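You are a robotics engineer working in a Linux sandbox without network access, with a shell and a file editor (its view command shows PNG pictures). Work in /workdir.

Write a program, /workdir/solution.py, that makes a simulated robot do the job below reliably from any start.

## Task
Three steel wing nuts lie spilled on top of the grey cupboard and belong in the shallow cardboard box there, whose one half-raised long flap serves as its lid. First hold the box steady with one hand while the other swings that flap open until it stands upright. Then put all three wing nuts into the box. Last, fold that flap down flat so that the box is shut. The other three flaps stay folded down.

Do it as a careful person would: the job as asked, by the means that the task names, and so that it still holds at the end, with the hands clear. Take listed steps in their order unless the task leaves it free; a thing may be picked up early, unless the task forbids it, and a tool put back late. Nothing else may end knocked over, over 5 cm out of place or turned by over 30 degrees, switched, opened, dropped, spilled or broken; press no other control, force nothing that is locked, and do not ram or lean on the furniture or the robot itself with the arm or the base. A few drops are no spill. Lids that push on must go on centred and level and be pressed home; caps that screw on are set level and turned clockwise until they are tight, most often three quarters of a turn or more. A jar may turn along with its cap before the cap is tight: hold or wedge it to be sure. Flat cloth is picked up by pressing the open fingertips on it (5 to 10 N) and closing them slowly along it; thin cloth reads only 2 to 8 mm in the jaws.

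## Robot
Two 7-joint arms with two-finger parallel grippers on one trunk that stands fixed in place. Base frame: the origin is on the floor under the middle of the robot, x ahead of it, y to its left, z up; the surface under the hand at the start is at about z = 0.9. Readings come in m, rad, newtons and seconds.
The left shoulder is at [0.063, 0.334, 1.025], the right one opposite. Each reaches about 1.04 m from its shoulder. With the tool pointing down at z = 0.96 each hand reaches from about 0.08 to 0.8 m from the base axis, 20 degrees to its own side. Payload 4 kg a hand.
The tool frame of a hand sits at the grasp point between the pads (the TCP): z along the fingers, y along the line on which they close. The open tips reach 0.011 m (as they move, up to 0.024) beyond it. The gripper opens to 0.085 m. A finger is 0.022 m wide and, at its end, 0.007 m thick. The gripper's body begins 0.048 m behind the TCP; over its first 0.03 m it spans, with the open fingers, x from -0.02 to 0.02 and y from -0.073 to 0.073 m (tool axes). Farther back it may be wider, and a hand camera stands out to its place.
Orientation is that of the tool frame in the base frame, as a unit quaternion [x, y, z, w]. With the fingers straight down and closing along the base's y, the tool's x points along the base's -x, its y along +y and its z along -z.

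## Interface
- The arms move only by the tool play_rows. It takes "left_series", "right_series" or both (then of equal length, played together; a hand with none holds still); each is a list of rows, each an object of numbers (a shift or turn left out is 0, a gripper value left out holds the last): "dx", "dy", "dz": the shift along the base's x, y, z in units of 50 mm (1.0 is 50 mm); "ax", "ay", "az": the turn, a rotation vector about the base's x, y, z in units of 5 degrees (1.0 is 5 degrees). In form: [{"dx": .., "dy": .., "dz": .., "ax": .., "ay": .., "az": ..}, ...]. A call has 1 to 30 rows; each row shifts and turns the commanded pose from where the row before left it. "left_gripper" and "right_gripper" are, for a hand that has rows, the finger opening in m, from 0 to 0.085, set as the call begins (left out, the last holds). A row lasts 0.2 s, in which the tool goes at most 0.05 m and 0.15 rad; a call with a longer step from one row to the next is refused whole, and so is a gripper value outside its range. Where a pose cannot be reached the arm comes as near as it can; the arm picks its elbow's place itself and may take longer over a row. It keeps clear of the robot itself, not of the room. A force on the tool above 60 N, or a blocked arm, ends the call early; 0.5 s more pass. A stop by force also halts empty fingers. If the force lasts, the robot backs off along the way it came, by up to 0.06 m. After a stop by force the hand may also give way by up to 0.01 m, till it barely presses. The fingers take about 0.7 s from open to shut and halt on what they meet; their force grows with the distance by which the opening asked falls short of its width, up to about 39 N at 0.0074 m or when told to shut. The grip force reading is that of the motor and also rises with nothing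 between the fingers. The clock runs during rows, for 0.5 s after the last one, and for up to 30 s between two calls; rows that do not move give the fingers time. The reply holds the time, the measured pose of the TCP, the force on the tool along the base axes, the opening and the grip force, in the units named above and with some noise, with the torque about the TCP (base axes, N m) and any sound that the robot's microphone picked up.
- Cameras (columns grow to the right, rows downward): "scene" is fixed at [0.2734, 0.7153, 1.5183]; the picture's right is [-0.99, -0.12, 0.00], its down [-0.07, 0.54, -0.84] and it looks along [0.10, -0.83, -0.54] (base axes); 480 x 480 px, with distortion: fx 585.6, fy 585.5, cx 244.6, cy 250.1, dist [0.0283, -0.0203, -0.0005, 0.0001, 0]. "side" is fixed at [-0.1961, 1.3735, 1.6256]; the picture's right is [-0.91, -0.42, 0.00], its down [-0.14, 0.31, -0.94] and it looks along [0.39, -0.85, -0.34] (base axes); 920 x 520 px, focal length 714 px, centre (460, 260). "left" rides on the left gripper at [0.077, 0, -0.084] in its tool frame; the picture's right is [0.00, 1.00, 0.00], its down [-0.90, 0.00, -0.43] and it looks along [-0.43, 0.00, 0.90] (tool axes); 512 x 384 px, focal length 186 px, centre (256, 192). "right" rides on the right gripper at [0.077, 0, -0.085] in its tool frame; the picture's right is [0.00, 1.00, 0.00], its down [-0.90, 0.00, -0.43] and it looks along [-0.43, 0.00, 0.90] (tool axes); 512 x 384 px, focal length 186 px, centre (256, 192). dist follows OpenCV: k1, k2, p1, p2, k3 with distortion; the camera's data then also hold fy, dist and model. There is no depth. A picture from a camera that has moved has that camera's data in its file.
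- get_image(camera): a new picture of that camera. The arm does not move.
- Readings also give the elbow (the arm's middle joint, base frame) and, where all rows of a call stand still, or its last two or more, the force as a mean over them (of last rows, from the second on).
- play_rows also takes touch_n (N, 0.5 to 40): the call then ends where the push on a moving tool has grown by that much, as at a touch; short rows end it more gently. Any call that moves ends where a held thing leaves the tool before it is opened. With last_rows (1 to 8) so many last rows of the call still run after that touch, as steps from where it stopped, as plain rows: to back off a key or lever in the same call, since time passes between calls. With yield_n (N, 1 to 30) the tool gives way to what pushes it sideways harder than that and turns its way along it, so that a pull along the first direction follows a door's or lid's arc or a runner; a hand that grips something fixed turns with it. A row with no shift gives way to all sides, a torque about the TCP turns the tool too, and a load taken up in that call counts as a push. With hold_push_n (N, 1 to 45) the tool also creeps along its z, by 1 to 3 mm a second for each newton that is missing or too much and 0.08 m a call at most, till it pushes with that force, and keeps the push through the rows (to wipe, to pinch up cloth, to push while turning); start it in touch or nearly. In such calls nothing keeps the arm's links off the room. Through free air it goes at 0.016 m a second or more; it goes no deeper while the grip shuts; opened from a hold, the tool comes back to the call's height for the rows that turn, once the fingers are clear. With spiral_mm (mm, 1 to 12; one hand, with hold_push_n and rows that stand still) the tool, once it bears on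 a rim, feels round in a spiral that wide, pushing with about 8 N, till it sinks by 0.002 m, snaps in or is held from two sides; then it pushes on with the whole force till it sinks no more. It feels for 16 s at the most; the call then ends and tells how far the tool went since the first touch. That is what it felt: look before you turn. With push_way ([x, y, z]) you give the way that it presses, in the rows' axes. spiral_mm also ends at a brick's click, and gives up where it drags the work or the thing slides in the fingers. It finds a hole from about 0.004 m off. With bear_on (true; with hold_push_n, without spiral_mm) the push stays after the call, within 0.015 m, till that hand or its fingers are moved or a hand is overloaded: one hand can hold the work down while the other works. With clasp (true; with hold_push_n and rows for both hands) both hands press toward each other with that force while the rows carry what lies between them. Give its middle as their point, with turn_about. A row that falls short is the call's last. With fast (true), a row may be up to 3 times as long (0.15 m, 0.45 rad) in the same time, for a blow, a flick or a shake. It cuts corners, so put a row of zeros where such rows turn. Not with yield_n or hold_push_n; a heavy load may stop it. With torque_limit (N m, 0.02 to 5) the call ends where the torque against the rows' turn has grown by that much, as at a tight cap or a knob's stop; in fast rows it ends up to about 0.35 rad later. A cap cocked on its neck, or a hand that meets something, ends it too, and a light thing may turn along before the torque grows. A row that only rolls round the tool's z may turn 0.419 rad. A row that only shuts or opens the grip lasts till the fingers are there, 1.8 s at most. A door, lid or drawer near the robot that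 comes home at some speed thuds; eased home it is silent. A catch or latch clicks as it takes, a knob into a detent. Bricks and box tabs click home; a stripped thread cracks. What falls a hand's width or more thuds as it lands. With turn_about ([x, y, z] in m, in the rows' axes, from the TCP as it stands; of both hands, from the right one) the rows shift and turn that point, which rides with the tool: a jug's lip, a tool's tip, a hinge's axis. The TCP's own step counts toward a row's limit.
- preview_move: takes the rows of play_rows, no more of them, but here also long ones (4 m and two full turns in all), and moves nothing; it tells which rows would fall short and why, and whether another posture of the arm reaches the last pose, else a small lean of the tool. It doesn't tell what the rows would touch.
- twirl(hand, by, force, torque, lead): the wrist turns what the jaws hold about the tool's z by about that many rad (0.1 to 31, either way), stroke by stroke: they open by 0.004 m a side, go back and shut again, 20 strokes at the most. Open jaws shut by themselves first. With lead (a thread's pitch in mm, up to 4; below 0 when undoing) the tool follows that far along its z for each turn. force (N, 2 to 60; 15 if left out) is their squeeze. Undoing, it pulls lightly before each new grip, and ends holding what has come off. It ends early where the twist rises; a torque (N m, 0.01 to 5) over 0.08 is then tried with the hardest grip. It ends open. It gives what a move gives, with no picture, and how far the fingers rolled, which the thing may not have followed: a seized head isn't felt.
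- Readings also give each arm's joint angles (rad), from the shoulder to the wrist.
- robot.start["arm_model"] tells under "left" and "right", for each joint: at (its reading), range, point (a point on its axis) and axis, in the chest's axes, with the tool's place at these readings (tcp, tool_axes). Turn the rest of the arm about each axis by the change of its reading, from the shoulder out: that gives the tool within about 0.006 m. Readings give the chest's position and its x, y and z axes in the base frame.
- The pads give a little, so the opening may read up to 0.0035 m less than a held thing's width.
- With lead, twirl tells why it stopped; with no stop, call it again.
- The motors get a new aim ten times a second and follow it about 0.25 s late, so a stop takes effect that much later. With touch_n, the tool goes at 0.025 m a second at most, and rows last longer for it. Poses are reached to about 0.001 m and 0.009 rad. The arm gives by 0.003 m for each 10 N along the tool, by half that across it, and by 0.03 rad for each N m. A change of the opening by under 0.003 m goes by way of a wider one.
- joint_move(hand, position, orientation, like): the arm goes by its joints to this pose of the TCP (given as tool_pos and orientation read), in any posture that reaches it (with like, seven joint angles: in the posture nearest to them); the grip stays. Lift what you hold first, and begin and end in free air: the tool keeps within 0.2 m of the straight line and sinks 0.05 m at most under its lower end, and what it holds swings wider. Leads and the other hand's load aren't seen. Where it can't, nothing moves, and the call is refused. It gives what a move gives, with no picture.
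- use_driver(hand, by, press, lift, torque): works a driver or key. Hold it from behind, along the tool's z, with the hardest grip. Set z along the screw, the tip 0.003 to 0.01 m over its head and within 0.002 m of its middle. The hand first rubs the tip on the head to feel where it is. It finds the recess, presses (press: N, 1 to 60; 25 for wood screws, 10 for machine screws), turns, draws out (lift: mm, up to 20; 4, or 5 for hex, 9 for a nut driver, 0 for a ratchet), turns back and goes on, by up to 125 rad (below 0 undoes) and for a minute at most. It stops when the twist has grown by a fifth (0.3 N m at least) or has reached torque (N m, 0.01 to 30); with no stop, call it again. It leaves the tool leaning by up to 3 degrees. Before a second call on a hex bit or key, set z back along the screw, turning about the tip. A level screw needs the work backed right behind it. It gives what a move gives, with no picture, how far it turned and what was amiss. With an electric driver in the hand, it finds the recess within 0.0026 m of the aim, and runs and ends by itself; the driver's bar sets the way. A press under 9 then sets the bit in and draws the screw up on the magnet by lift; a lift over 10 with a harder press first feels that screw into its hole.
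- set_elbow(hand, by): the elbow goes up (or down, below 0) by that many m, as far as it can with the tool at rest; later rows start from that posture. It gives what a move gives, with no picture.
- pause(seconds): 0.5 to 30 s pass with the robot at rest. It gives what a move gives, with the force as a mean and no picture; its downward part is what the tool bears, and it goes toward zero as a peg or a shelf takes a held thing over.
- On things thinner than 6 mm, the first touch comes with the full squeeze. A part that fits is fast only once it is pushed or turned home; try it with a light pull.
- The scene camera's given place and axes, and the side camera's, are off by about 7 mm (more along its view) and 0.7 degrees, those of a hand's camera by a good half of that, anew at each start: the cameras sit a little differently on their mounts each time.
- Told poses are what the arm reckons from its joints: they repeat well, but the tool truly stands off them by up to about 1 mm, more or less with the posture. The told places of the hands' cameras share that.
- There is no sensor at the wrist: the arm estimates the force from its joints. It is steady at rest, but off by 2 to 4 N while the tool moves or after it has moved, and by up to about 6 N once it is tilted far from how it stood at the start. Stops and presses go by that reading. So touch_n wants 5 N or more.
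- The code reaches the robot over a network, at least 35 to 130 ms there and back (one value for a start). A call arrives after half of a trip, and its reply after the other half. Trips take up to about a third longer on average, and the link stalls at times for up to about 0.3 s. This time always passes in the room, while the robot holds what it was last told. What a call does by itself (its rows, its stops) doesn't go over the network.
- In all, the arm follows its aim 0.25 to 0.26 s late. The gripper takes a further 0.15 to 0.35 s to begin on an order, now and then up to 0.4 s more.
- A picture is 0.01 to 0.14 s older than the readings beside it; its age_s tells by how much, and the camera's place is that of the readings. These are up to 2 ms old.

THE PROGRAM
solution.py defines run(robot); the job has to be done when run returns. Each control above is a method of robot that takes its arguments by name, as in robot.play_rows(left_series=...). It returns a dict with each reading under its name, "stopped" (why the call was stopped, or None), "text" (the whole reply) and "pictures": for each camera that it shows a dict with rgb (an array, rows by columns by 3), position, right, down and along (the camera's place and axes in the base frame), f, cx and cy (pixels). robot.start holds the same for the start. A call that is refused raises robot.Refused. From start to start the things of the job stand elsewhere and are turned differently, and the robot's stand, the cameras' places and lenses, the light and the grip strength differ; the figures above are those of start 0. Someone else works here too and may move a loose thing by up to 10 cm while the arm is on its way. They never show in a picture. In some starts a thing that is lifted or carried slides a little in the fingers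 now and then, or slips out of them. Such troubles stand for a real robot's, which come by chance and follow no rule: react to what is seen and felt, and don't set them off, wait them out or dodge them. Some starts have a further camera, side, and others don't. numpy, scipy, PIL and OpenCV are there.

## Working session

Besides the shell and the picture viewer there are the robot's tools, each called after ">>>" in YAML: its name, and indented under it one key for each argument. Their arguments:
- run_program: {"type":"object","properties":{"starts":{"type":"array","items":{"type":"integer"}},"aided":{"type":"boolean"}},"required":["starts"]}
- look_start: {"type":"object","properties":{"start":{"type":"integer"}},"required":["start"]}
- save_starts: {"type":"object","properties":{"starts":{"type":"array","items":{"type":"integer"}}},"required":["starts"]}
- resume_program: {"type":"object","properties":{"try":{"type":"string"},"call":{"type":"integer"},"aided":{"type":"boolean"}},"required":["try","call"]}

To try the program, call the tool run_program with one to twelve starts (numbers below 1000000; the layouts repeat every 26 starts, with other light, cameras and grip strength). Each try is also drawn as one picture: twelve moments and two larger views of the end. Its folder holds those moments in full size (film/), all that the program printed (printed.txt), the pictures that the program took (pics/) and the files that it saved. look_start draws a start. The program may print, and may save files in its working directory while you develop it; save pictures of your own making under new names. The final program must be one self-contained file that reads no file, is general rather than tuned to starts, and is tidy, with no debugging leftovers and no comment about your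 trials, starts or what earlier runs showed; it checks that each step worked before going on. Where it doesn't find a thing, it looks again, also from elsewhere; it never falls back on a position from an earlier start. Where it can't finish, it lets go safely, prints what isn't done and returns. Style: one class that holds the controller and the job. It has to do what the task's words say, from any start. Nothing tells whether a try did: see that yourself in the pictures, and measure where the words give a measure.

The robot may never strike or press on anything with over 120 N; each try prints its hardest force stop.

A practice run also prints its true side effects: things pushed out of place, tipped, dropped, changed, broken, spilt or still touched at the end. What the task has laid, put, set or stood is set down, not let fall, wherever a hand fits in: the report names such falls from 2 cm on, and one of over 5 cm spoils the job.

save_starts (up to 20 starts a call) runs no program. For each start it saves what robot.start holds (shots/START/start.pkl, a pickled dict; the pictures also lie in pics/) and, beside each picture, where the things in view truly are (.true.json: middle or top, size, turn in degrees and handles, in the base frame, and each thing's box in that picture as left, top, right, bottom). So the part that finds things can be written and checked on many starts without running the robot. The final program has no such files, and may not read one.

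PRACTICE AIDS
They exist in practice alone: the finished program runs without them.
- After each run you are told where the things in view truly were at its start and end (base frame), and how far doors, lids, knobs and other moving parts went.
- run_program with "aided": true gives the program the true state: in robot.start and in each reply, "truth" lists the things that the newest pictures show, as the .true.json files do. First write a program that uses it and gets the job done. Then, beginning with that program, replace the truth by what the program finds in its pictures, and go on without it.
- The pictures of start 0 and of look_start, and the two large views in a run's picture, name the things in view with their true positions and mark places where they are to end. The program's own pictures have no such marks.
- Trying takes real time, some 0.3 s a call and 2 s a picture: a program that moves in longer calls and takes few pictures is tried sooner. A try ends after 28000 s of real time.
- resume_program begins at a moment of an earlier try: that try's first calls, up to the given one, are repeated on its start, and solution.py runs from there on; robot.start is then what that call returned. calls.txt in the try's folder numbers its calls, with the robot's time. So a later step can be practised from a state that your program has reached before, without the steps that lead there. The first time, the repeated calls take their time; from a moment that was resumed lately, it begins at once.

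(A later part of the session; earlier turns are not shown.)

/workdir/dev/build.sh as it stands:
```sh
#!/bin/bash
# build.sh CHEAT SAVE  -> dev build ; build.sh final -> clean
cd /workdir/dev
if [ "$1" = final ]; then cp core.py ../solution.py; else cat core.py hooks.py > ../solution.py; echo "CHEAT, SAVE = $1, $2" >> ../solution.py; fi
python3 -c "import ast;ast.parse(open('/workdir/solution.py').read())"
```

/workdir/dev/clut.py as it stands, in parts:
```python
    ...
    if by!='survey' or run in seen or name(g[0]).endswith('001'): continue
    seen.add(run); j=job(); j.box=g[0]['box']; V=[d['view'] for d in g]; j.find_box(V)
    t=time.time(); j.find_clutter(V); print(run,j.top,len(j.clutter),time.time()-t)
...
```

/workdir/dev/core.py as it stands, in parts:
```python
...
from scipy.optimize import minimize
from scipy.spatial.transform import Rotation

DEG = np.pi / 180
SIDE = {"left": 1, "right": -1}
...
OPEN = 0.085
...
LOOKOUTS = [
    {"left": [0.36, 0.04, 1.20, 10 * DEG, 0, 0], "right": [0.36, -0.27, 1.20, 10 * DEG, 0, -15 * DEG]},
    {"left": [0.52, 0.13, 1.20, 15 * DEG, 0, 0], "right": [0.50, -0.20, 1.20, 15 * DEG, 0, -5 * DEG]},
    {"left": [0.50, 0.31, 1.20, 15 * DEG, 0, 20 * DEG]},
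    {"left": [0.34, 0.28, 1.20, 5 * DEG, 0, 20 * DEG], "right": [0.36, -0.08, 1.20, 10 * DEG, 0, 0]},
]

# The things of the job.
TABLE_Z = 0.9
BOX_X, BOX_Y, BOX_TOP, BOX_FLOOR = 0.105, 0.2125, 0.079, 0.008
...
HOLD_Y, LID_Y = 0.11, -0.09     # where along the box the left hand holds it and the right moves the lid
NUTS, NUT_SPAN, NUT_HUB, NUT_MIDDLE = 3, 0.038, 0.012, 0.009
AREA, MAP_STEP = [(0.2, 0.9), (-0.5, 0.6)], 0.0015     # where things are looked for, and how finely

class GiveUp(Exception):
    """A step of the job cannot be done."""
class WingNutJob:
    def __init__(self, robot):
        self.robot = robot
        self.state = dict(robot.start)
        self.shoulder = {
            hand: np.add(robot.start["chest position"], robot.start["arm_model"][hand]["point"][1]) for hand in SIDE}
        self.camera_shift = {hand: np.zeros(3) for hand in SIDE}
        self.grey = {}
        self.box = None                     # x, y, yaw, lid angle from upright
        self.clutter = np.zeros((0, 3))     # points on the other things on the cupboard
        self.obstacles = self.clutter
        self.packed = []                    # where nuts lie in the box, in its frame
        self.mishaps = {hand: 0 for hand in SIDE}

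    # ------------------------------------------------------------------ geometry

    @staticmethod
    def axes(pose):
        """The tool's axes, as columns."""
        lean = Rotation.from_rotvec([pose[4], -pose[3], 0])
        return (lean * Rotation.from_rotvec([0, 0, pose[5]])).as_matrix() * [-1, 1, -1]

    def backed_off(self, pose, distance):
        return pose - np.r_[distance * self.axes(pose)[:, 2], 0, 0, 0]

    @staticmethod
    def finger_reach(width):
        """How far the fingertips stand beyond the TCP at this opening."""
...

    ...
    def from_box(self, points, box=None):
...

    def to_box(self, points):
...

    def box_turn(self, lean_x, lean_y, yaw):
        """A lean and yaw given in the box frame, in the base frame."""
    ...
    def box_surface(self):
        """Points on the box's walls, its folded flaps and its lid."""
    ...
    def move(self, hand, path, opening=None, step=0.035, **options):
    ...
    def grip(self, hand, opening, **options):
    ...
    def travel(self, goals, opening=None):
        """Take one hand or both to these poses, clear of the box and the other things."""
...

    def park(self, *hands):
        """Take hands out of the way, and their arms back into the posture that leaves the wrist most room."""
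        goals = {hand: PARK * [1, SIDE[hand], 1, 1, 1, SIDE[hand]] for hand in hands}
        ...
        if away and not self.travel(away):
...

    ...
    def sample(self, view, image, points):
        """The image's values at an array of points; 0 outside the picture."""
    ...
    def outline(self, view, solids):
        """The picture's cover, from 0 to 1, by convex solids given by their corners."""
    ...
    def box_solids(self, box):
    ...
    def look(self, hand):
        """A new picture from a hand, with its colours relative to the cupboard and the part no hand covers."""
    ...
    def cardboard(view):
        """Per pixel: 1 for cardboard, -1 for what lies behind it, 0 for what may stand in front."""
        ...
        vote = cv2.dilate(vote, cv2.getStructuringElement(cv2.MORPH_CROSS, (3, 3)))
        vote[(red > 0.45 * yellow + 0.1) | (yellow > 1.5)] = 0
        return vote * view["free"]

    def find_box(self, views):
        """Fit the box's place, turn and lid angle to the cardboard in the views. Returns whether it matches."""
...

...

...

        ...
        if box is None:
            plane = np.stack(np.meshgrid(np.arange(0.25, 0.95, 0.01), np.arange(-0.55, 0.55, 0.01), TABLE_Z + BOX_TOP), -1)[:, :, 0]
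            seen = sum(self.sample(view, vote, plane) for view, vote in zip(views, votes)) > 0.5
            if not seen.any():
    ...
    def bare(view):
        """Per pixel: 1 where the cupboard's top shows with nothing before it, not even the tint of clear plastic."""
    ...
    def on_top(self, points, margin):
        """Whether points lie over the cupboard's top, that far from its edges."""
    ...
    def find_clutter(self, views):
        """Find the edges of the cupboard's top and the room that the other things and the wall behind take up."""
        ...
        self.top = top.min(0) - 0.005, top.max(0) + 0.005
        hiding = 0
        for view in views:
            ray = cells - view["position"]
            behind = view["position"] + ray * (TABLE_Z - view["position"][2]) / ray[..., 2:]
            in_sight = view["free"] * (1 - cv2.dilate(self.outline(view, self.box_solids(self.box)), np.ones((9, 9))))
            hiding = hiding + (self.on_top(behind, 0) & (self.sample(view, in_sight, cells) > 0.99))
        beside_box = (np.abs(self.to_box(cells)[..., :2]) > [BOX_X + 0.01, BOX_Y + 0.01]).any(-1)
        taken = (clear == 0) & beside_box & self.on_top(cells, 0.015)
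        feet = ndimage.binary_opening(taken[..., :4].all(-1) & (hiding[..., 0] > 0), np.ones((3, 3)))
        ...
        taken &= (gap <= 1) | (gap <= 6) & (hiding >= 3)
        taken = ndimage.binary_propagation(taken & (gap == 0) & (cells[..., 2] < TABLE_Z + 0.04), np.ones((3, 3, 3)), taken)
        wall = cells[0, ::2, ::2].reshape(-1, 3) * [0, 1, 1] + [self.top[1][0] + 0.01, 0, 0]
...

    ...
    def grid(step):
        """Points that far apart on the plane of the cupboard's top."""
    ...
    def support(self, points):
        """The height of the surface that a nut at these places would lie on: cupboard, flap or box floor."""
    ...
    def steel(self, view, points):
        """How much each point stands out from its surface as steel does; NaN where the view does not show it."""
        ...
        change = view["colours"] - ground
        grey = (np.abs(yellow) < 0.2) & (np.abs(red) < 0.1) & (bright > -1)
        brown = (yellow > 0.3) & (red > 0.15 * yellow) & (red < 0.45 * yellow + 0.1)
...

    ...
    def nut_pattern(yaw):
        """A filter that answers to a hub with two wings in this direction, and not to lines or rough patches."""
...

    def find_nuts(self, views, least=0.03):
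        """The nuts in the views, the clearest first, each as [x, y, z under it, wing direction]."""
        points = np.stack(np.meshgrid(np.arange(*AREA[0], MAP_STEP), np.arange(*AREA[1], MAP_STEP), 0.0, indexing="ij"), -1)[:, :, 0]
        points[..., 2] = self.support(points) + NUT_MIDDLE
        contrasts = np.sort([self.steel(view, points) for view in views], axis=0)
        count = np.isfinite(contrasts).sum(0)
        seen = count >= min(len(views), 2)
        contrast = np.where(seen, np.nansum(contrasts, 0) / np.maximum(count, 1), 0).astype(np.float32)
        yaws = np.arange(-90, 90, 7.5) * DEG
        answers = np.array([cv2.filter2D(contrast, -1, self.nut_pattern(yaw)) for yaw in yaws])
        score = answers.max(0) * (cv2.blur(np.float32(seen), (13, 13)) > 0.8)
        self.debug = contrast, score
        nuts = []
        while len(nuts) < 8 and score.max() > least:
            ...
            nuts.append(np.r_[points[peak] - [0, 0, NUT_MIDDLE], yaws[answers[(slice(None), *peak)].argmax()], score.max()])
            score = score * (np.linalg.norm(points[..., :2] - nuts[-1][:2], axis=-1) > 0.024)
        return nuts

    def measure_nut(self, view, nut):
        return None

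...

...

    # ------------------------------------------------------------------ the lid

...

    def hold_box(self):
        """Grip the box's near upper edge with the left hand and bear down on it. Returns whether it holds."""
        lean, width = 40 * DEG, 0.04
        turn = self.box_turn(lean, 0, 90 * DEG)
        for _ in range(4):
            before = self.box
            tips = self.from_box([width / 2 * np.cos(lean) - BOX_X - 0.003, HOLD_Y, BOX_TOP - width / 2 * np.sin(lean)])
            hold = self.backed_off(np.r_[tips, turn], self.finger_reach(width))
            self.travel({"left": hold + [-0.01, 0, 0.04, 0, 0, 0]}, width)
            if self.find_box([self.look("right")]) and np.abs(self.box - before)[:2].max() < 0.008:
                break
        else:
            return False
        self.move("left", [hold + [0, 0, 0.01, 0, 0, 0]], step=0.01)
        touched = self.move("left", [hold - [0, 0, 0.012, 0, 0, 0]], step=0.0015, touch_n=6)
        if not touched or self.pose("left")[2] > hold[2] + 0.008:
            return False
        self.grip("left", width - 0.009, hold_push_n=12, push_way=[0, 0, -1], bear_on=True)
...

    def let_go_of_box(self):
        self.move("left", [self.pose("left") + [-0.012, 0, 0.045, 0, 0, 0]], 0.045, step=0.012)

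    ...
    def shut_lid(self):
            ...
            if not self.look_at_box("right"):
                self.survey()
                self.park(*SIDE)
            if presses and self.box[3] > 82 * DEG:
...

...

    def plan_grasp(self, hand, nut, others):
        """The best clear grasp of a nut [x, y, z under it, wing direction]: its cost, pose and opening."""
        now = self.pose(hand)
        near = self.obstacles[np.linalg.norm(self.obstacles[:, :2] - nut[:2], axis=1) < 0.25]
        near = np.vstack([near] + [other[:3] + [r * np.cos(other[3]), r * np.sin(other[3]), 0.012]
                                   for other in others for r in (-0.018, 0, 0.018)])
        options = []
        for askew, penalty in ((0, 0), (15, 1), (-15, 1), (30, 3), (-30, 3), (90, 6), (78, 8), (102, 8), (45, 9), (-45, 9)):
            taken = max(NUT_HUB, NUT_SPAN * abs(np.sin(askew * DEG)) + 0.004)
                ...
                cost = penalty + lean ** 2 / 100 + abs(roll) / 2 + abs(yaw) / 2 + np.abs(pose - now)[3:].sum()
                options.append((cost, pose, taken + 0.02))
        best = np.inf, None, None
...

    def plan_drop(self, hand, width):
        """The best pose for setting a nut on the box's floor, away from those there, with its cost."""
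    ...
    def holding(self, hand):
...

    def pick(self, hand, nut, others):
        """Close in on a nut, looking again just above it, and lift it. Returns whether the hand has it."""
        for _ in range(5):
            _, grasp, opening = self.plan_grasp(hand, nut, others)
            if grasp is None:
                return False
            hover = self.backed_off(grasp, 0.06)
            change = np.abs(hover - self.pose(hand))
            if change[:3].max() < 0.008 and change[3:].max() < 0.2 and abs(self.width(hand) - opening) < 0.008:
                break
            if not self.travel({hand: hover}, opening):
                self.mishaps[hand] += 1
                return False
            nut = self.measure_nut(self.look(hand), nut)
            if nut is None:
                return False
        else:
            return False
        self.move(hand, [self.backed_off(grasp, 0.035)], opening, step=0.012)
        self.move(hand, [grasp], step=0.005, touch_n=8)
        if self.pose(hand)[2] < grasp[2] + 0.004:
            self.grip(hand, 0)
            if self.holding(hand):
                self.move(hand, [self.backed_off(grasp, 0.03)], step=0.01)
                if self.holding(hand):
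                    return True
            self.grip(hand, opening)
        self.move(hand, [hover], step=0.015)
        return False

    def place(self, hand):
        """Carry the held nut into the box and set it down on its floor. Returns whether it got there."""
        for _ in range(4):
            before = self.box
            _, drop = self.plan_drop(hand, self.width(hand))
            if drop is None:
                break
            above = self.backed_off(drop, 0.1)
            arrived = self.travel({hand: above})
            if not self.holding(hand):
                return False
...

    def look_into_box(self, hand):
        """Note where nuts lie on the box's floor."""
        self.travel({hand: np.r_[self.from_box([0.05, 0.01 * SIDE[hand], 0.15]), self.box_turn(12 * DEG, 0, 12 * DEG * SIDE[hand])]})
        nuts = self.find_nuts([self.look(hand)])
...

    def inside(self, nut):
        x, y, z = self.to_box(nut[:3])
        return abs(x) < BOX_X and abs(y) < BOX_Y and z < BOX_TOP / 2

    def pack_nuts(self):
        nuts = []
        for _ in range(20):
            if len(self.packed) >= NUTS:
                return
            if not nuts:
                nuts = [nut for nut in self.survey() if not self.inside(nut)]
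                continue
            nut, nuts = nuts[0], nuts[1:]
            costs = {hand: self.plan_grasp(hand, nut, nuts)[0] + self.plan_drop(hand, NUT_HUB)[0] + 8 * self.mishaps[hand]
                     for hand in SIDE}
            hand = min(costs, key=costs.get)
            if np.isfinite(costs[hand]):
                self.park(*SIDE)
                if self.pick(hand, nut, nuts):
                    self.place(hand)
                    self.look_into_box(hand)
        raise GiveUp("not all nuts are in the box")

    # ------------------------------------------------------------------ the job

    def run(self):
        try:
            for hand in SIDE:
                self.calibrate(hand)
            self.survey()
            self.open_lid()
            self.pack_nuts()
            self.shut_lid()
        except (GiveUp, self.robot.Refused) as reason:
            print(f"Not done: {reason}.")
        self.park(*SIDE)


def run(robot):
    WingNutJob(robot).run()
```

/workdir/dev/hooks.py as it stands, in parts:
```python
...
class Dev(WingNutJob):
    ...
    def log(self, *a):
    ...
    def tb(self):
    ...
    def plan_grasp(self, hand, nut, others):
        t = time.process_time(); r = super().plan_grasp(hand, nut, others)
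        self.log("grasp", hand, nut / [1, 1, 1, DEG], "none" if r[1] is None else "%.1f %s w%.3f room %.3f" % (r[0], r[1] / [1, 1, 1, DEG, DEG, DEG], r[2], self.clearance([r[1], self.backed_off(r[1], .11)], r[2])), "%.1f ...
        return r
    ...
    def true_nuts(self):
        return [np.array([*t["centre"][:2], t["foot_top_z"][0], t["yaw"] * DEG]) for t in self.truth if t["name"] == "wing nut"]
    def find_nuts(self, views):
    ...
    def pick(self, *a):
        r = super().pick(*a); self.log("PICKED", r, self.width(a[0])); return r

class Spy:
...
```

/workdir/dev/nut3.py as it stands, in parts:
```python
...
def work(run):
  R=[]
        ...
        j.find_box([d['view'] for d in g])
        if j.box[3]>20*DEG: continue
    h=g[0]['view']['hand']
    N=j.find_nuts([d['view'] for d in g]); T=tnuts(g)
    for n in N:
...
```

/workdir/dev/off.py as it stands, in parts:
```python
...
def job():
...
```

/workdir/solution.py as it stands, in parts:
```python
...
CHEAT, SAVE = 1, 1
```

View /workdir/dev/a.png

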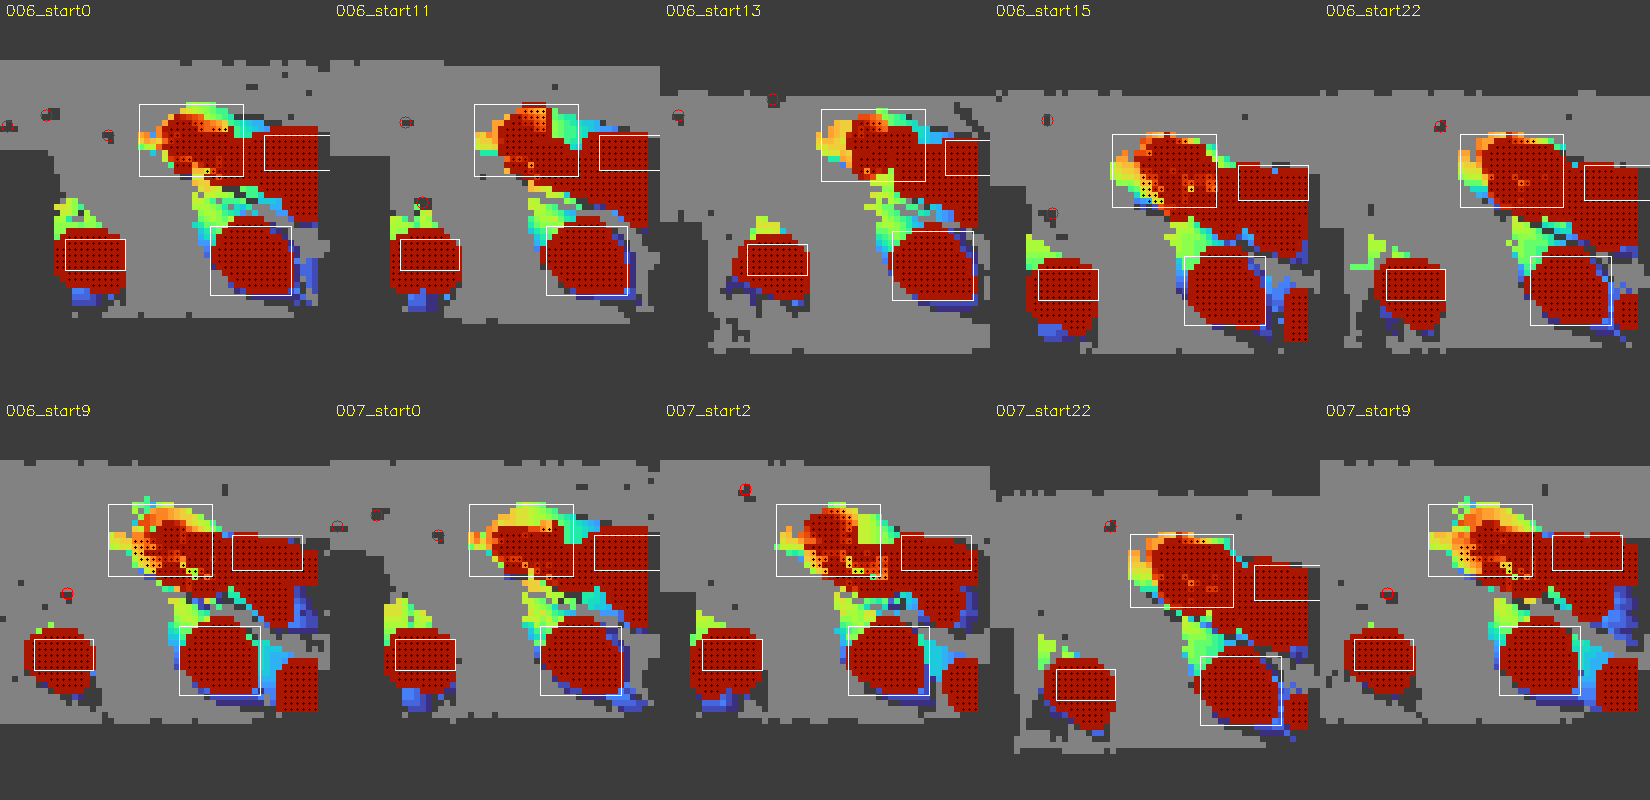

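```bash
cd /workdir/dev; python3 - <<'E'
s=open('core.py').read()
def rep(a,b):
    global s
    assert s.count(a)==1,(s.count(a),a)
    s=s.replace(a,b)
rep('''        hiding = 0
        for view in views:''','''        local, hiding = self.to_box(cells), 0
        for view in views:''')
rep('''            in_sight = view["free"] * (1 - cv2.dilate(self.outline(view, self.box_solids(self.box)), np.ones((9, 9))))
            hiding = hiding + (self.on_top(behind, 0) & (self.sample(view, in_sight, cells) > 0.99))
        beside_box = (np.abs(self.to_box(cells)[..., :2]) > [BOX_X + 0.01, BOX_Y + 0.01]).any(-1)
''','''            box = self.outline(view, self.box_solids(self.box))
            hiding = hiding + (self.on_top(behind, 0) & (self.sample(view, view["free"] * (1 - box), cells) > 0.99))
            box = cv2.erode(box * self.cardboard(view), np.ones((5, 5)))
            clear += (self.sample(view, box, cells) > 0.9) & (local[..., 2] > BOX_TOP + 0.01) & (local[..., 0] < 0.03)
        beside_box = (np.abs(local[..., :2]) > [BOX_X + 0.01, BOX_Y + 0.01]).any(-1)
''')
rep("(yellow > 1.5)] = 0","(yellow > 1.3)] = 0")
rep('''        points = np.stack(np.meshgrid(np.arange(*AREA[0], MAP_STEP), np.arange(*AREA[1], MAP_STEP), 0.0, indexing="ij"), -1)[:, :, 0]
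        points[..., 2] = self.support(points) + NUT_MIDDLE
        contrasts = np.sort([self.steel(view, points) for view in views], axis=0)''','''        points = self.grid(MAP_STEP)
        points[..., 2] = self.support(points) + NUT_MIDDLE
        contrasts = np.array([self.steel(view, points) for view in views])''')
rep('''        seen = count >= min(len(views), 2)
''','''        seen = (count >= min(len(views), 2)) & (self.on_top(points, 0) | (points[..., 2] > TABLE_Z + NUT_MIDDLE + 0.001))
''')
rep("(bright > -1)","(bright > -0.65)")
rep('''        self.debug = contrast, score
''','''        score *= cKDTree(self.feet[:, :2]).query(points[..., :2], distance_upper_bound=0.015)[0] > 1
        self.debug = contrast, score
''')
rep("nuts[-1][:2], axis=-1) > 0.024)","nuts[-1][:2], axis=-1) > 0.028)")
rep("from scipy.spatial.transform","from scipy.spatial import cKDTree\nfrom scipy.spatial.transform")
rep('''            plane = np.stack(np.meshgrid(np.arange(0.25, 0.95, 0.01), np.arange(-0.55, 0.55, 0.01), TABLE_Z + BOX_TOP), -1)[:, :, 0]
''','''            plane = self.grid(0.01) + [0, 0, BOX_TOP]
''')
open('core.py','w').write(s)
for f in('nut2.py','nut3.py'):
    t=open(f).read()
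    t=t.replace("  R=[]\n","  R=[]; j=job()\n",1).replace("j=job(); j.box=g[0]['box']","j.box=g[0]['box']").replace("        if j.box[3]>20*DEG: continue","        j.find_clutter([d['view'] for d in g])\n        if j.box[3]>20*DEG: continue").replace('Pool(8)','Pool(2)')
    open(f,'w').write(t)
E
python3 clut.py '00[67]_*' >/dev/null; cp a.png b.png;  time python3 nut2.py '00[67]_*' 2>/dev/null
```

```text
('look_into_box', 'false') 12 score [0.    0.031 0.037 0.045 0.053] err 1.8/3.0 yaw 0/0
       0.053 007_start2/023 [ 0.688 -0.128  0.908]
       0.046 007_start22/021 [ 0.761 -0.134  0.908]
       0.042 007_start9/023 [ 0.607 -0.188  0.908]
('look_into_box', 'in') 21 score [0.236 0.244 0.255 0.268 0.293] err 1.9/3.5 yaw 2/4
       0.236 007_start22/019 [ 0.731 -0.18   0.918]
       0.237 007_start9/023 [ 0.575 -0.225  0.918]
       0.244 007_start22/023 [ 0.735 -0.13   0.918]
('look_into_box', 'table-other') 12 score [0. 0. 0. 0. 0.] err nan/0.0 yaw nan/0
('look_into_box', 'top-other-tilt') 3 score [0.193 0.194 0.2   0.204 0.205] err 10.2/10.2 yaw 50/50
('pick', 'false') 63 score [0.042 0.054 0.115 0.126 0.194] err 2.8/7.0 yaw 0/0
       0.194 007_start22/020 [ 0.356 -0.072  0.9  ]
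       0.150 006_start22/020 [ 0.358 -0.075  0.9  ]
       0.144 006_start0/018 [ 0.403 -0.017  0.9  ]
('pick', 'in') 5 score [0.228 0.229 0.231 0.239 0.242] err 1.3/1.4 yaw 2/2
       0.228 006_start9/024 [ 0.57  -0.153  0.918]
       0.229 006_start9/023 [ 0.57  -0.153  0.918]
       0.231 006_start9/020 [ 0.57  -0.153  0.918]
('pick', 'in-other') 56 score [0. 0. 0. 0. 0.] err nan/0.0 yaw nan/0
('pick', 'in-other-tilt') 2 score [0. 0. 0. 0. 0.] err nan/0.0 yaw nan/0
('pick', 'table') 58 score [0.13  0.154 0.185 0.231 0.287] err 3.4/11.7 yaw 7/22
       0.130 006_start9/068 [ 0.338 -0.076  0.91 ]
       0.135 006_start11/022 [0.533 0.199 0.91 ]
       0.137 006_start9/084 [ 0.338 -0.076  0.91 ]
('pick', 'table-other') 66 score [0.    0.    0.161 0.267 0.372] err 3.1/11.1 yaw 7/39
('pick', 'top-other-tilt') 2 score [0. 0. 0. 0. 0.] err nan/0.0 yaw nan/0
('place', 'false') 16 score [0.    0.043 0.06  0.076 0.086] err 3.6/5.0 yaw 0/0
       0.086 006_start11/031 [ 0.644 -0.077  0.908]
       0.083 006_start15/023 [ 0.655 -0.221  0.908]
       0.069 006_start0/029 [ 0.632 -0.044  0.908]
('place', 'in') 28 score [0.    0.193 0.223 0.267 0.312] err 2.6/11.7 yaw 2/24
       0.000 006_start0/046 [ 0.607 -0.051  0.918]
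       0.185 006_start15/023 [ 0.661 -0.153  0.918]
       0.192 006_start11/031 [ 0.61  -0.115  0.918]
('place', 'in-tilt') 1 score [0. 0. 0. 0. 0.] err nan/0.0 yaw nan/0
       0.000 006_start0/046 [ 0.624 -0.149  0.918]
('place', 'table-other') 17 score [0. 0. 0. 0. 0.] err nan/0.0 yaw nan/0
('place', 'top-other-tilt') 1 score [0.259 0.259 0.259 0.259 0.259] err 5.7/5.7 yaw 16/16
('survey', 'false') 31 score [0.076 0.081 0.09  0.096 0.106] err 5.0/5.0 yaw 0/0
       0.106 007_start2/011 [0.428 0.556 0.9  ]
       0.098 006_start22/031 [ 0.445 -0.063  0.9  ]
       0.097 006_start22/023 [ 0.445 -0.065  0.9  ]
('survey', 'in') 31 score [0.094 0.166 0.195 0.225 0.239] err 5.5/14.4 yaw 7/22
('survey', 'in-tilt') 4 score [0.161 0.172 0.221 0.262 0.269] err 2.9/4.3 yaw 4/8
       0.161 006_start0/054 [ 0.624 -0.149  0.918]
       0.196 006_start0/047 [ 0.624 -0.149  0.918]
       0.245 006_start0/038 [ 0.624 -0.149  0.918]
('survey', 'table') 48 score [0.141 0.15  0.174 0.192 0.206] err 2.4/5.6 yaw 6/21
       0.141 006_start0/019 [0.388 0.123 0.91 ]
       0.144 006_start15/011 [0.465 0.023 0.91 ]
       0.145 006_start15/011 [0.551 0.149 0.91 ]
('survey', 'top-tilt') 10 score [0.15  0.153 0.157 0.184 0.196] err 7.8/9.6 yaw 22/24
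       0.150 007_start0/024 [ 0.526 -0.031  0.984]
       0.154 007_start0/052 [ 0.526 -0.031  0.984]
       0.154 007_start0/073 [ 0.526 -0.031  0.984]
real	0m53.649s
user	1m37.029s
sys	0m1.604s
```

View /workdir/dev/b.png

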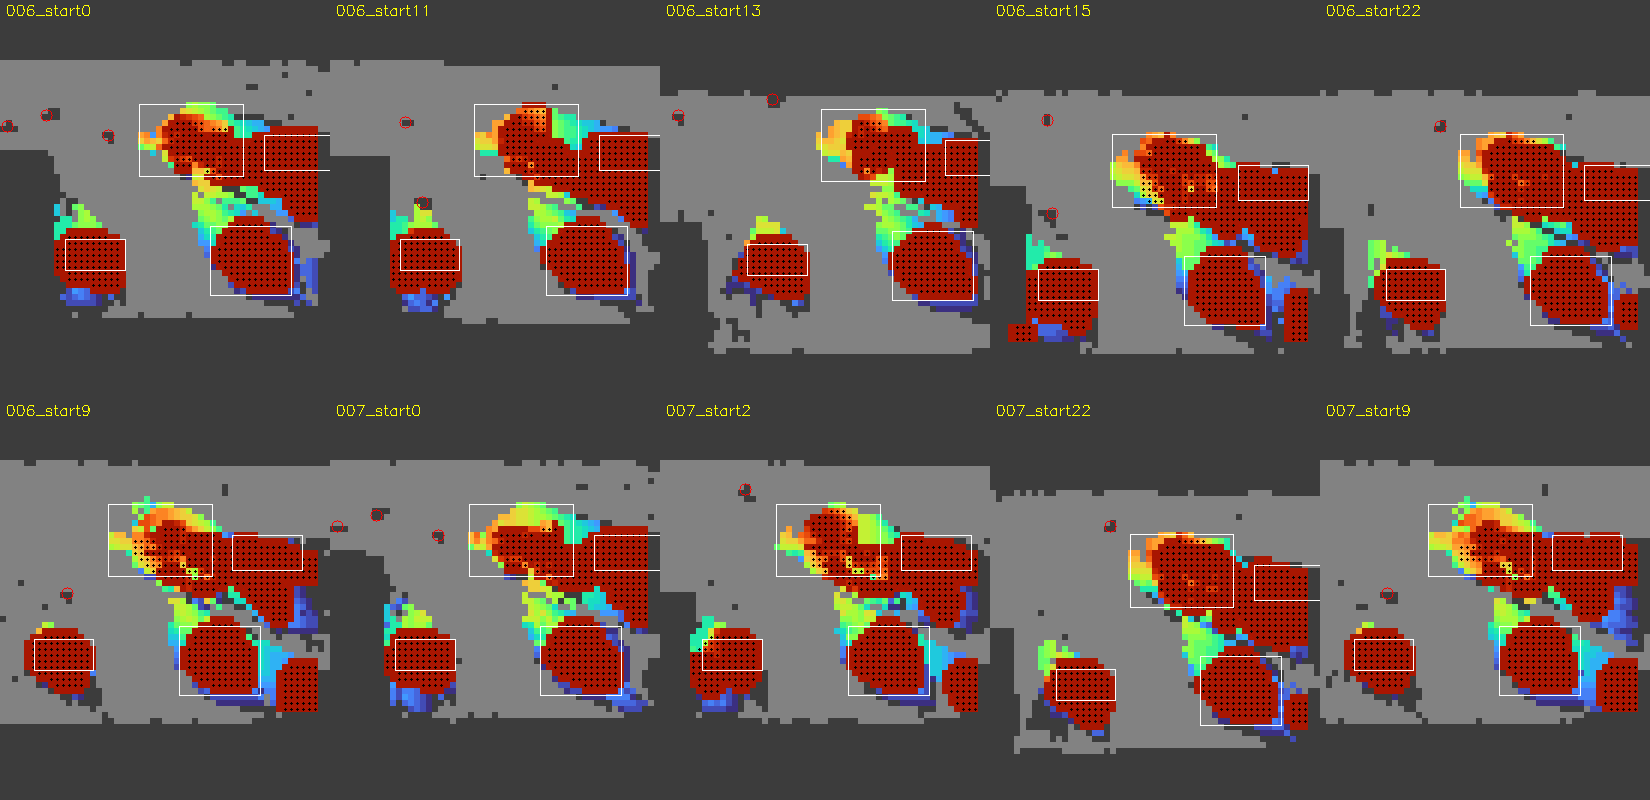

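```bash
cd /workdir/dev; python3 - <<'E'
s=open('core.py').read()
def rep(a,b):
    global s
    assert s.count(a)==1,(s.count(a),a)
    s=s.replace(a,b)
def between(a,b,new):
    global s
    i=s.index(a); j=s.index(b,i); s=s[:i]+new+s[j:]
between("        local, hiding = self.to_box(cells), 0","        taken = ndimage.binary_propagation",'''        hiding = tinting = 0     # in how many views a cell lies before the top, and before a part that shines through
        for view in views:
            ray = cells - view["position"]
            behind = view["position"] + ray * (TABLE_Z - view["position"][2]) / ray[..., 2:]
            in_sight = view["free"] * (1 - self.outline(view, self.box_solids(self.box)))
            before_top = self.on_top(behind, 0) & (self.sample(view, in_sight, cells) > 0.99)
            hiding += before_top
            tinting += before_top & (np.abs(self.sample(view, view["colours"], cells)[..., 1]) < 0.25)
        beside_box = (np.abs(self.to_box(cells)[..., :2]) > [BOX_X + 0.01, BOX_Y + 0.01]).any(-1)
        taken = (clear == 0) & beside_box & self.on_top(cells, 0.015)
        feet = ndimage.binary_opening(taken[..., :4].all(-1) & (hiding[..., 0] > 0), np.ones((3, 3)))
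        gap = ndimage.distance_transform_edt(~feet)[..., None]
        taken &= (gap <= 1) | (gap <= 6) & (tinting >= 3)
''')
between("    def find_box(self","    @staticmethod\n    def bare(",'''    def fit_box(self, views, guess):
        """The box whose outline fits the cardboard in the views best, and the share of its outline that matches."""
        votes = [self.cardboard(view) for view in views]
        scale = np.array([0.01, 0.01, 0.05, 0.15])

        def covered(box, weights):
            return sum(np.vdot(self.outline(view, self.box_solids(box)), weight) for view, weight in zip(views, weights))

        def refine(box, size):
            simplex = box / scale + size * np.vstack([np.zeros(4), np.eye(4)])
            options = {"initial_simplex": simplex, "xatol": 0.02, "fatol": 2, "maxfev": 300}
            return minimize(lambda b: -covered(b * scale, votes), simplex[0], method="Nelder-Mead", options=options).x * scale

        if guess is None:
            plane = self.grid(0.01) + [0, 0, BOX_TOP]
            brown = sum(self.sample(view, vote, plane) for view, vote in zip(views, votes)) > 0.5
            if not brown.any():
                return None, 0
            guess = np.r_[np.median(plane[brown], 0)[:2], 0, 45 * DEG]
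        box = refine(guess, 2)
        box = refine(max((np.r_[box[:3], lid] for lid in np.arange(-20, 91, 5) * DEG), key=lambda b: covered(b, votes)), 0.4)
        return box, covered(box, votes) / max(covered(box, np.abs(votes)), 3000)

    def find_box(self, views):
        """Note where the views show the box and its lid. Returns whether they do."""
        box, match = self.fit_box(views, self.box)
        if match < 0.9:
            box, match = self.fit_box(views, None)
        if match > 0.8:
            self.box = box
            self.obstacles = np.vstack([self.box_surface(), self.clutter])
        return match > 0.8

''')
between("    def measure_nut(self","    # ------------------------------------------------------------------ the lid",'''    def inside(self, nut):
        return TABLE_Z < nut[2] < TABLE_Z + BOX_TOP / 2

    def survey(self):
        """Look over the cupboard from several places, new ones each time. Returns the views."""
        for _ in range(3):
            self.park(*SIDE)
            shift = np.r_[LOOKOUT_SHIFTS[self.surveys % len(LOOKOUT_SHIFTS)], 0, 0, 0, 0]
            self.surveys += 1
            views = []
            for goals in LOOKOUTS:
                self.travel({hand: goal + shift for hand, goal in goals.items()}, OPEN)
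                views += [self.look(hand) for hand in goals]
            if self.find_box(views):
                self.find_clutter(views)
                return views
        raise GiveUp("the box was not found")

    def look_at_box(self, hand):
        """Look at the box from in front and from above, as the lid hardly shows edge-on. Returns whether it was seen."""
        side, views = SIDE[hand], []
        poses = [np.r_[self.from_box([-0.16, 0.06 * side, 0.29]), self.box_turn(25 * DEG, 0, 0)],
                 np.r_[self.from_box([0.02, 0.08 * side, 0.24]), self.box_turn(25 * DEG, 0, 80 * DEG * side)]]
        for pose in sorted(poses, key=lambda pose: abs(pose[5] - self.pose(hand)[5])):
            self.travel({hand: pose})
            views.append(self.look(hand))
        return self.find_box(views)

    def box_unmoved(self, hand):
        """Whether a new picture shows the box where it was last seen."""
        box, match = self.fit_box([self.look(hand)], self.box)
        return match > 0.8 and (np.abs(box - self.box)[:3] < [0.006, 0.012, 2.5 * DEG]).all()

    def look_into_box(self, hand):
        """Note where nuts lie on the box's floor."""
        side = SIDE[hand]
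        self.travel({hand: np.r_[self.from_box([0.05, 0.01 * side, 0.15]), self.box_turn(12 * DEG, 0, 12 * DEG * side)]})
        nuts = self.find_nuts([self.look(hand)], CLEAR)
        self.packed = [self.to_box(nut[:3])[:2] for nut in nuts if self.inside(nut)]

''')
between("    def look_into_box(self, hand):\n        \"\"\"Note where nuts lie on the box's floor.\"\"\"\n        self.travel(","    def pack_nuts(self","")
rep("def find_nuts(self, views, least=0.03):","def find_nuts(self, views, least):")
rep("AREA, MAP_STEP =","CLEAR, FAINT = 0.12, 0.045      # how well a sure nut and a doubtful one match a nut's pattern\nAREA, MAP_STEP =")
rep("\n# The things of the job.","LOOKOUT_SHIFTS = [(0, 0), (0.015, -0.02), (-0.02, 0.02), (0.03, 0.01), (-0.01, -0.04)]\n\n# The things of the job.")
rep("        self.mishaps = {","        self.surveys = 0\n        self.mishaps = {")
between("    def hold_box(self","    def let_go_of_box",'''    def hold_box(self):
        """Grip the box's near upper edge with the left hand and bear down on it. Returns whether it holds."""
        lean, width = 40 * DEG, 0.04
        tips = self.from_box([width / 2 * np.cos(lean) - BOX_X - 0.004, HOLD_Y, BOX_TOP - width / 2 * np.sin(lean)])
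        hold = self.backed_off(np.r_[tips, self.box_turn(lean, 0, 90 * DEG)], self.finger_reach(width))
        if not (self.travel({"left": hold + [-0.01, 0, 0.04, 0, 0, 0]}, width) and self.box_unmoved("right")):
            return False
        self.move("left", [hold + [0, 0, 0.01, 0, 0, 0]], step=0.01)
        touched = self.move("left", [hold - [0, 0, 0.012, 0, 0, 0]], step=0.0015, touch_n=6)
        if touched and self.pose("left")[2] < hold[2] + 0.008:
            self.grip("left", width - 0.009, hold_push_n=12, push_way=[0, 0, -1], bear_on=True)
            if self.state["left_wrist_force"][2] > 6:
                return True
        self.let_go_of_box()
        return False

''')
rep('''        for _ in range(4):
            self.look_at_box("right")
            if self.hold_box():
                break
            self.let_go_of_box()
        else:''','''        for _ in range(4):
            self.survey()
            if self.hold_box():
                break
        else:''')
rep('''            self.survey()
            self.open_lid()''','''            self.open_lid()''')
rep('''        near = self.obstacles[np.linalg.norm(self.obstacles[:, :2] - nut[:2], axis=1) < 0.25]
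''','''        near = self.obstacles[np.linalg.norm(self.obstacles[:, :2] - nut[:2], axis=1) < 0.25]
        near = near[near[:, 2] > nut[2] + 0.002]
''')
rep("((0, 0), (15, 1), (-15, 1), (30, 3), (-30, 3), (90, 6), (78, 8), (102, 8), (45, 9), (-45, 9))","((0, 0), (15, 1.5), (-15, 1.5), (30, 4), (-30, 4), (45, 10), (-45, 10), (90, 12), (78, 15), (102, 15))")
rep("options.append((cost, pose, taken + 0.02))","options.append((cost, pose, taken + 0.022))")
between("    def pick(self","    # ------------------------------------------------------------------ the job",'''    def pick(self, hand, nut, others):
        """Close in on a nut, looking again just above it, and lift it. Returns the grasp, or None if that failed."""
        looked = False
        for _ in range(5):
            _, grasp, opening = self.plan_grasp(hand, nut, others)
            if grasp is None:
                return None
            hover = self.backed_off(grasp, 0.06)
            change = np.abs(hover - self.pose(hand))
            if looked and change[:3].max() < 0.01 and change[3:].max() < 0.3:
                break
            if not self.travel({hand: hover}, opening):
                self.mishaps[hand] += 1
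                return None
            seen, looked = [n for n in self.find_nuts([self.look(hand)], FAINT) if not self.inside(n)], True
            near = [n for n in seen if np.linalg.norm(n[:2] - nut[:2]) < (0.13 if n[4] > CLEAR else 0.02)]
            if not near:
                return None
            nut = min(near, key=lambda n: np.linalg.norm(n[:2] - nut[:2]))
            others = [n for n in seen if n is not nut and n[4] > CLEAR]
        else:
            return None
        self.move(hand, [hover, self.backed_off(grasp, 0.035)], opening, step=0.012)
        self.move(hand, [grasp], step=0.005, touch_n=8)
        if self.pose(hand)[2] < grasp[2] + 0.004:
            self.grip(hand, 0)
            if self.holding(hand):
                self.move(hand, [self.backed_off(grasp, 0.025)], step=0.01)
                if self.holding(hand):
                    return grasp
            self.grip(hand, opening)
        self.move(hand, [hover], step=0.015)
        return None

    def set_down(self, hand, pose):
        """Lower the held nut until it stands and let go of it. Returns whether it was set down."""
        if self.holding(hand):
            self.move(hand, [pose], step=0.003, touch_n=6)
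        done = self.holding(hand) and self.pose(hand)[2] < pose[2] + 0.028
        if done:
            self.grip(hand, self.width(hand) + 0.014)
        self.move(hand, [self.backed_off(pose, 0.095)], step=0.02)
        return done

    def place(self, hand, grasp):
        """Carry the held nut low over the near flap and set it down in the box. Returns whether it got there."""
        for _ in range(4):
            _, drop = self.plan_drop(hand, self.width(hand))
            if drop is None:
                break
            above = self.backed_off(drop, 0.092 / -self.axes(drop)[2, 2])
            before = np.r_[self.from_box([-0.05, *self.to_box(above[:3])[1:]]), above[3:]]
            arrived = self.travel({hand: before})
            if self.holding(hand) and arrived and self.box_unmoved(hand):
                self.move(hand, [above, self.backed_off(drop, 0.032)], step=0.022)
                if self.set_down(hand, drop):
                    return True
            if not self.holding(hand):
                return False
            self.park(hand)
            self.look_at_box(hand)
        self.travel({hand: self.backed_off(grasp, 0.035)})
        self.set_down(hand, grasp)
        self.mishaps[hand] += 1
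        return False

    def pack_nuts(self):
        """Put the nuts into the box one by one; look anew for those that were missed, moved or lost on the way."""
        placed, failures = 0, []
        for _ in range(8):
            nuts = [nut for nut in self.find_nuts(self.survey(), FAINT) if not self.inside(nut)]
            nuts.sort(key=lambda nut: -nut[4] / 2 ** sum(np.linalg.norm(nut[:2] - spot) < 0.02 for spot in failures))
            nuts = nuts[:NUTS - max(placed, len(self.packed))]
            while nuts:
                nut = nuts.pop(0)
                costs = {hand: self.plan_grasp(hand, nut, nuts)[0] + self.plan_drop(hand, NUT_HUB)[0] + 8 * self.mishaps[hand]
                         for hand in SIDE}
                hand = min(costs, key=costs.get)
                self.park(*SIDE)
                grasp = self.pick(hand, nut, nuts) if np.isfinite(costs[hand]) else None
                if grasp is None:
                    failures.append(nut[:2])
                    continue
                placed += self.place(hand, grasp)
                self.look_into_box(hand)
            if max(placed, len(self.packed)) >= NUTS:
                return
        raise GiveUp(f"only {max(placed, len(self.packed))} of the {NUTS} wing nuts are known to be in the box, and its lid is open")

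''')
rep("        answers = np.array([cv2.filter2D(contrast, -1, self.nut_pattern(yaw)) for yaw in yaws])\n","        answers = np.array([cv2.filter2D(contrast, -1, self.nut_pattern(yaw)) for yaw in yaws])\n        self.answers = answers\n")
open('core.py','w').write(s)

h=open('hooks.py').read()
s=h
between("    def find_box(self","    def plan_grasp",'''    def fit_box(self, views, guess):
        t = time.process_time(); box, match = super().fit_box(views, guess)
        self.log("box", len(views), None if box is None else box / [1, 1, DEG, DEG], "match %.2f" % match, "true", self.tb(), "%.1fs" % (time.process_time() - t))
        return box, match
''')
rep('nut / [1, 1, 1, DEG], "none"','nut / [1, 1, 1, DEG, 1], "none"')
rep('t["yaw"] * DEG])','t["yaw"] * DEG, 0.2])')
between("    def find_nuts(self","    def park(self",'''    def find_nuts(self, views, least):
        t = time.process_time(); r = super().find_nuts(views, least)
        self.log("nuts", *[n / [1, 1, 1, DEG, 1] for n in r if n[4] > 0.08], "+%d" % sum(n[4] <= 0.08 for n in r), "%.1fs" % (time.process_time() - t))
        if self.truth: self.log("true", *[(t["centre"], t["yaw"], t["tilt"]) for t in self.truth if t["name"] == "wing nut"])
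        if not CHEAT: return r
        N = self.true_nuts()
        for n in N: n[3] = (n[3] + np.pi / 2) % np.pi - np.pi / 2; n[2] = self.support(n[:3])
        return N
    def place(self, hand, grasp):
        r = super().place(hand, grasp)
        self.log("PLACED", r)
        return r
''')
rep('self.log("PICKED", r, self.width','self.log("PICKED", r is not None, self.width')
rep("def run(robot):\n    Dev(Spy(robot)).run()",'''class Spill(Dev):
    """Perception data: lets nuts fall on the cupboard to see how they look when they lie anyhow."""
    count = 0
    def place(self, hand, grasp):
        Spill.count += 1
        if Spill.count > 9: raise GiveUp("enough")
        p = self.pose(hand); k = Spill.count
        goal = np.r_[self.from_box([-0.17, 0.14 * (k % 3 - 1) + 0.05, 0.12]), 0.3 * (k % 2), 0.25 * (k % 3 - 1), p[5]]
        goal[0] = max(goal[0], self.top[0][0] + 0.08)
        self.travel({hand: goal}); self.grip(hand, 0.04); return False
    def look_into_box(self, hand): pass
    def open_lid(self): self.survey()

def run(robot):
    (Spill if SAVE == 2 else Dev)(Spy(robot)).run()''')
open('hooks.py','w').write(s)
E
sed -i "s/j.find_nuts(\[d\['view'\] for d in g\])/j.find_nuts([d['view'] for d in g],0.03)/" nut2.py nut3.py
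python3 clut.py '00[67]_*' >/dev/null; ./build.sh 1 2
```

```text
(no output)
```

>>> run_program:
  starts: [13,48]
  aided: true

```text
start 13: the program ran to its end; ended at 155 s after 116 calls; force stops 0; side effects: none; picture: runs/008_start13/film.png
truly, at the start (base frame, m): sample carton middle [0.674, -0.101, 0.937], turned 91.0 degrees; sample carton front flap middle [0.743, -0.1, 1.011], turned to 45.0 degrees (shut 90.0, open 0.0); wing nut middle [0.388, 0.076, 0.91], turned -120.0 degrees; wing nut middle [0.438, -0.009, 0.91], turned 91.0 degrees; wing nut middle [0.361, 0.233, 0.91], turned -61.0 degrees; glue remover spray trigger middle [0.628, 0.271, 1.08], turned to -0.0 degrees (shut 0.0, open 20.0); glue remover spray middle [0.628, 0.241, 1.012], turned -90.0 degrees; measuring jug middle [0.438, 0.401, 0.972], turned -90.0 degrees; sample carton back flap middle [0.618, -0.101, 0.982], turned to 84.0 degrees (shut 90.0, open 0.0); sample carton right flap middle [0.672, 0.062, 0.972], turned to 89.4 degrees (shut 90.0, open 0.0); sample carton left flap middle [0.676, -0.264, 0.972], turned to 89.4 degrees (shut 90.0, open 0.0)
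truly, at the end (base frame, m): sample carton middle [0.674, -0.101, 0.937], turned 91.0 degrees; sample carton front flap middle [0.743, -0.1, 1.011], turned to 45.0 degrees (shut 90.0, open 0.0); wing nut middle [0.388, 0.076, 0.91], turned -120.0 degrees; wing nut middle [0.438, -0.009, 0.91], turned 91.0 degrees; wing nut middle [0.361, 0.233, 0.91], turned -61.0 degrees; measuring jug middle [0.438, 0.401, 0.972], turned -90.0 degrees; lid middle [0.458, 0.58, 1.115], turned -90.0 degrees; gear oil bottle middle [0.458, 0.58, 1.011], turned -90.0 degrees; glue remover spray trigger middle [0.628, 0.271, 1.08], turned to -0.0 degrees (shut 0.0, open 20.0); glue remover spray middle [0.628, 0.241, 1.012], turned -90.0 degrees
truly, parts that move: sample carton front flap turns from 90 (shut) to 0 (open) degrees: 45 at the start, 45 to 45 on the way, 45 at the end; glue remover spray trigger turns from 0 (shut) to 20 (open) degrees: -0 at the start, -0 to -0 on the way, -0 at the end; sample carton back flap turns from 90 (shut) to 0 (open) degrees: 84 at the start, 84 to 84 on the way, 84 at the end; sample carton right flap turns from 90 (shut) to 0 (open) degrees: 89.4 at the start, 89.4 to 89.4 on the way, 89.4 at the end; sample carton left flap turns from 90 (shut) to 0 (open) degrees: 89.4 at the start, 89.4 to 89.4 on the way, 89.4 at the end
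Not done: only 0 of the 3 wing nuts are known to be in the box, and its lid is open.

start 48: the program ran to its end; ended at 152 s after 115 calls; force stops 0; side effects: none; picture: runs/008_start48/film.png
truly, at the start (base frame, m): sample carton middle [0.681, -0.137, 0.937], turned 88.0 degrees; sample carton front flap middle [0.75, -0.139, 1.011], turned to 45.0 degrees (shut 90.0, open 0.0); wing nut middle [0.418, -0.223, 0.91], turned -173.0 degrees; wing nut middle [0.473, -0.094, 0.91], turned 70.0 degrees; wing nut middle [0.405, 0.246, 0.91], turned -37.0 degrees; sample carton back flap middle [0.625, -0.135, 0.982], turned to 84.0 degrees (shut 90.0, open 0.0); sample carton left flap middle [0.676, -0.3, 0.972], turned to 89.4 degrees (shut 90.0, open 0.0); glue remover spray trigger middle [0.67, 0.235, 1.08], turned to -0.0 degrees (shut 0.0, open 20.0); measuring jug middle [0.48, 0.364, 0.972], turned -90.0 degrees; glue remover spray middle [0.67, 0.204, 1.012], turned -90.0 degrees; sample carton right flap middle [0.686, 0.026, 0.972], turned to 89.4 degrees (shut 90.0, open 0.0)
truly, at the end (base frame, m): sample carton middle [0.681, -0.137, 0.937], turned 88.0 degrees; sample carton front flap middle [0.75, -0.139, 1.011], turned to 45.0 degrees (shut 90.0, open 0.0); wing nut middle [0.418, -0.223, 0.91], turned -173.0 degrees; wing nut middle [0.473, -0.094, 0.91], turned 70.0 degrees; wing nut middle [0.405, 0.246, 0.91], turned -37.0 degrees; measuring jug middle [0.48, 0.364, 0.972], turned -90.0 degrees; lid middle [0.5, 0.544, 1.115], turned -90.0 degrees; gear oil bottle middle [0.5, 0.544, 1.011], turned -90.0 degrees; glue remover spray trigger middle [0.67, 0.235, 1.08], turned to -0.0 degrees (shut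 0.0, open 20.0)
truly, parts that move: sample carton front flap turns from 90 (shut) to 0 (open) degrees: 45 at the start, 45 to 45 on the way, 45 at the end; sample carton back flap turns from 90 (shut) to 0 (open) degrees: 84 at the start, 84 to 84 on the way, 84 at the end; sample carton left flap turns from 90 (shut) to 0 (open) degrees: 89.4 at the start, 89.4 to 89.4 on the way, 89.4 at the end; glue remover spray trigger turns from 0 (shut) to 20 (open) degrees: -0 at the start, -0 to -0 on the way, -0 at the end; sample carton right flap turns from 90 (shut) to 0 (open) degrees: 89.4 at the start, 89.4 to 89.4 on the way, 89.4 at the end
Not done: only 0 of the 3 wing nuts are known to be in the box, and its lid is open.
```

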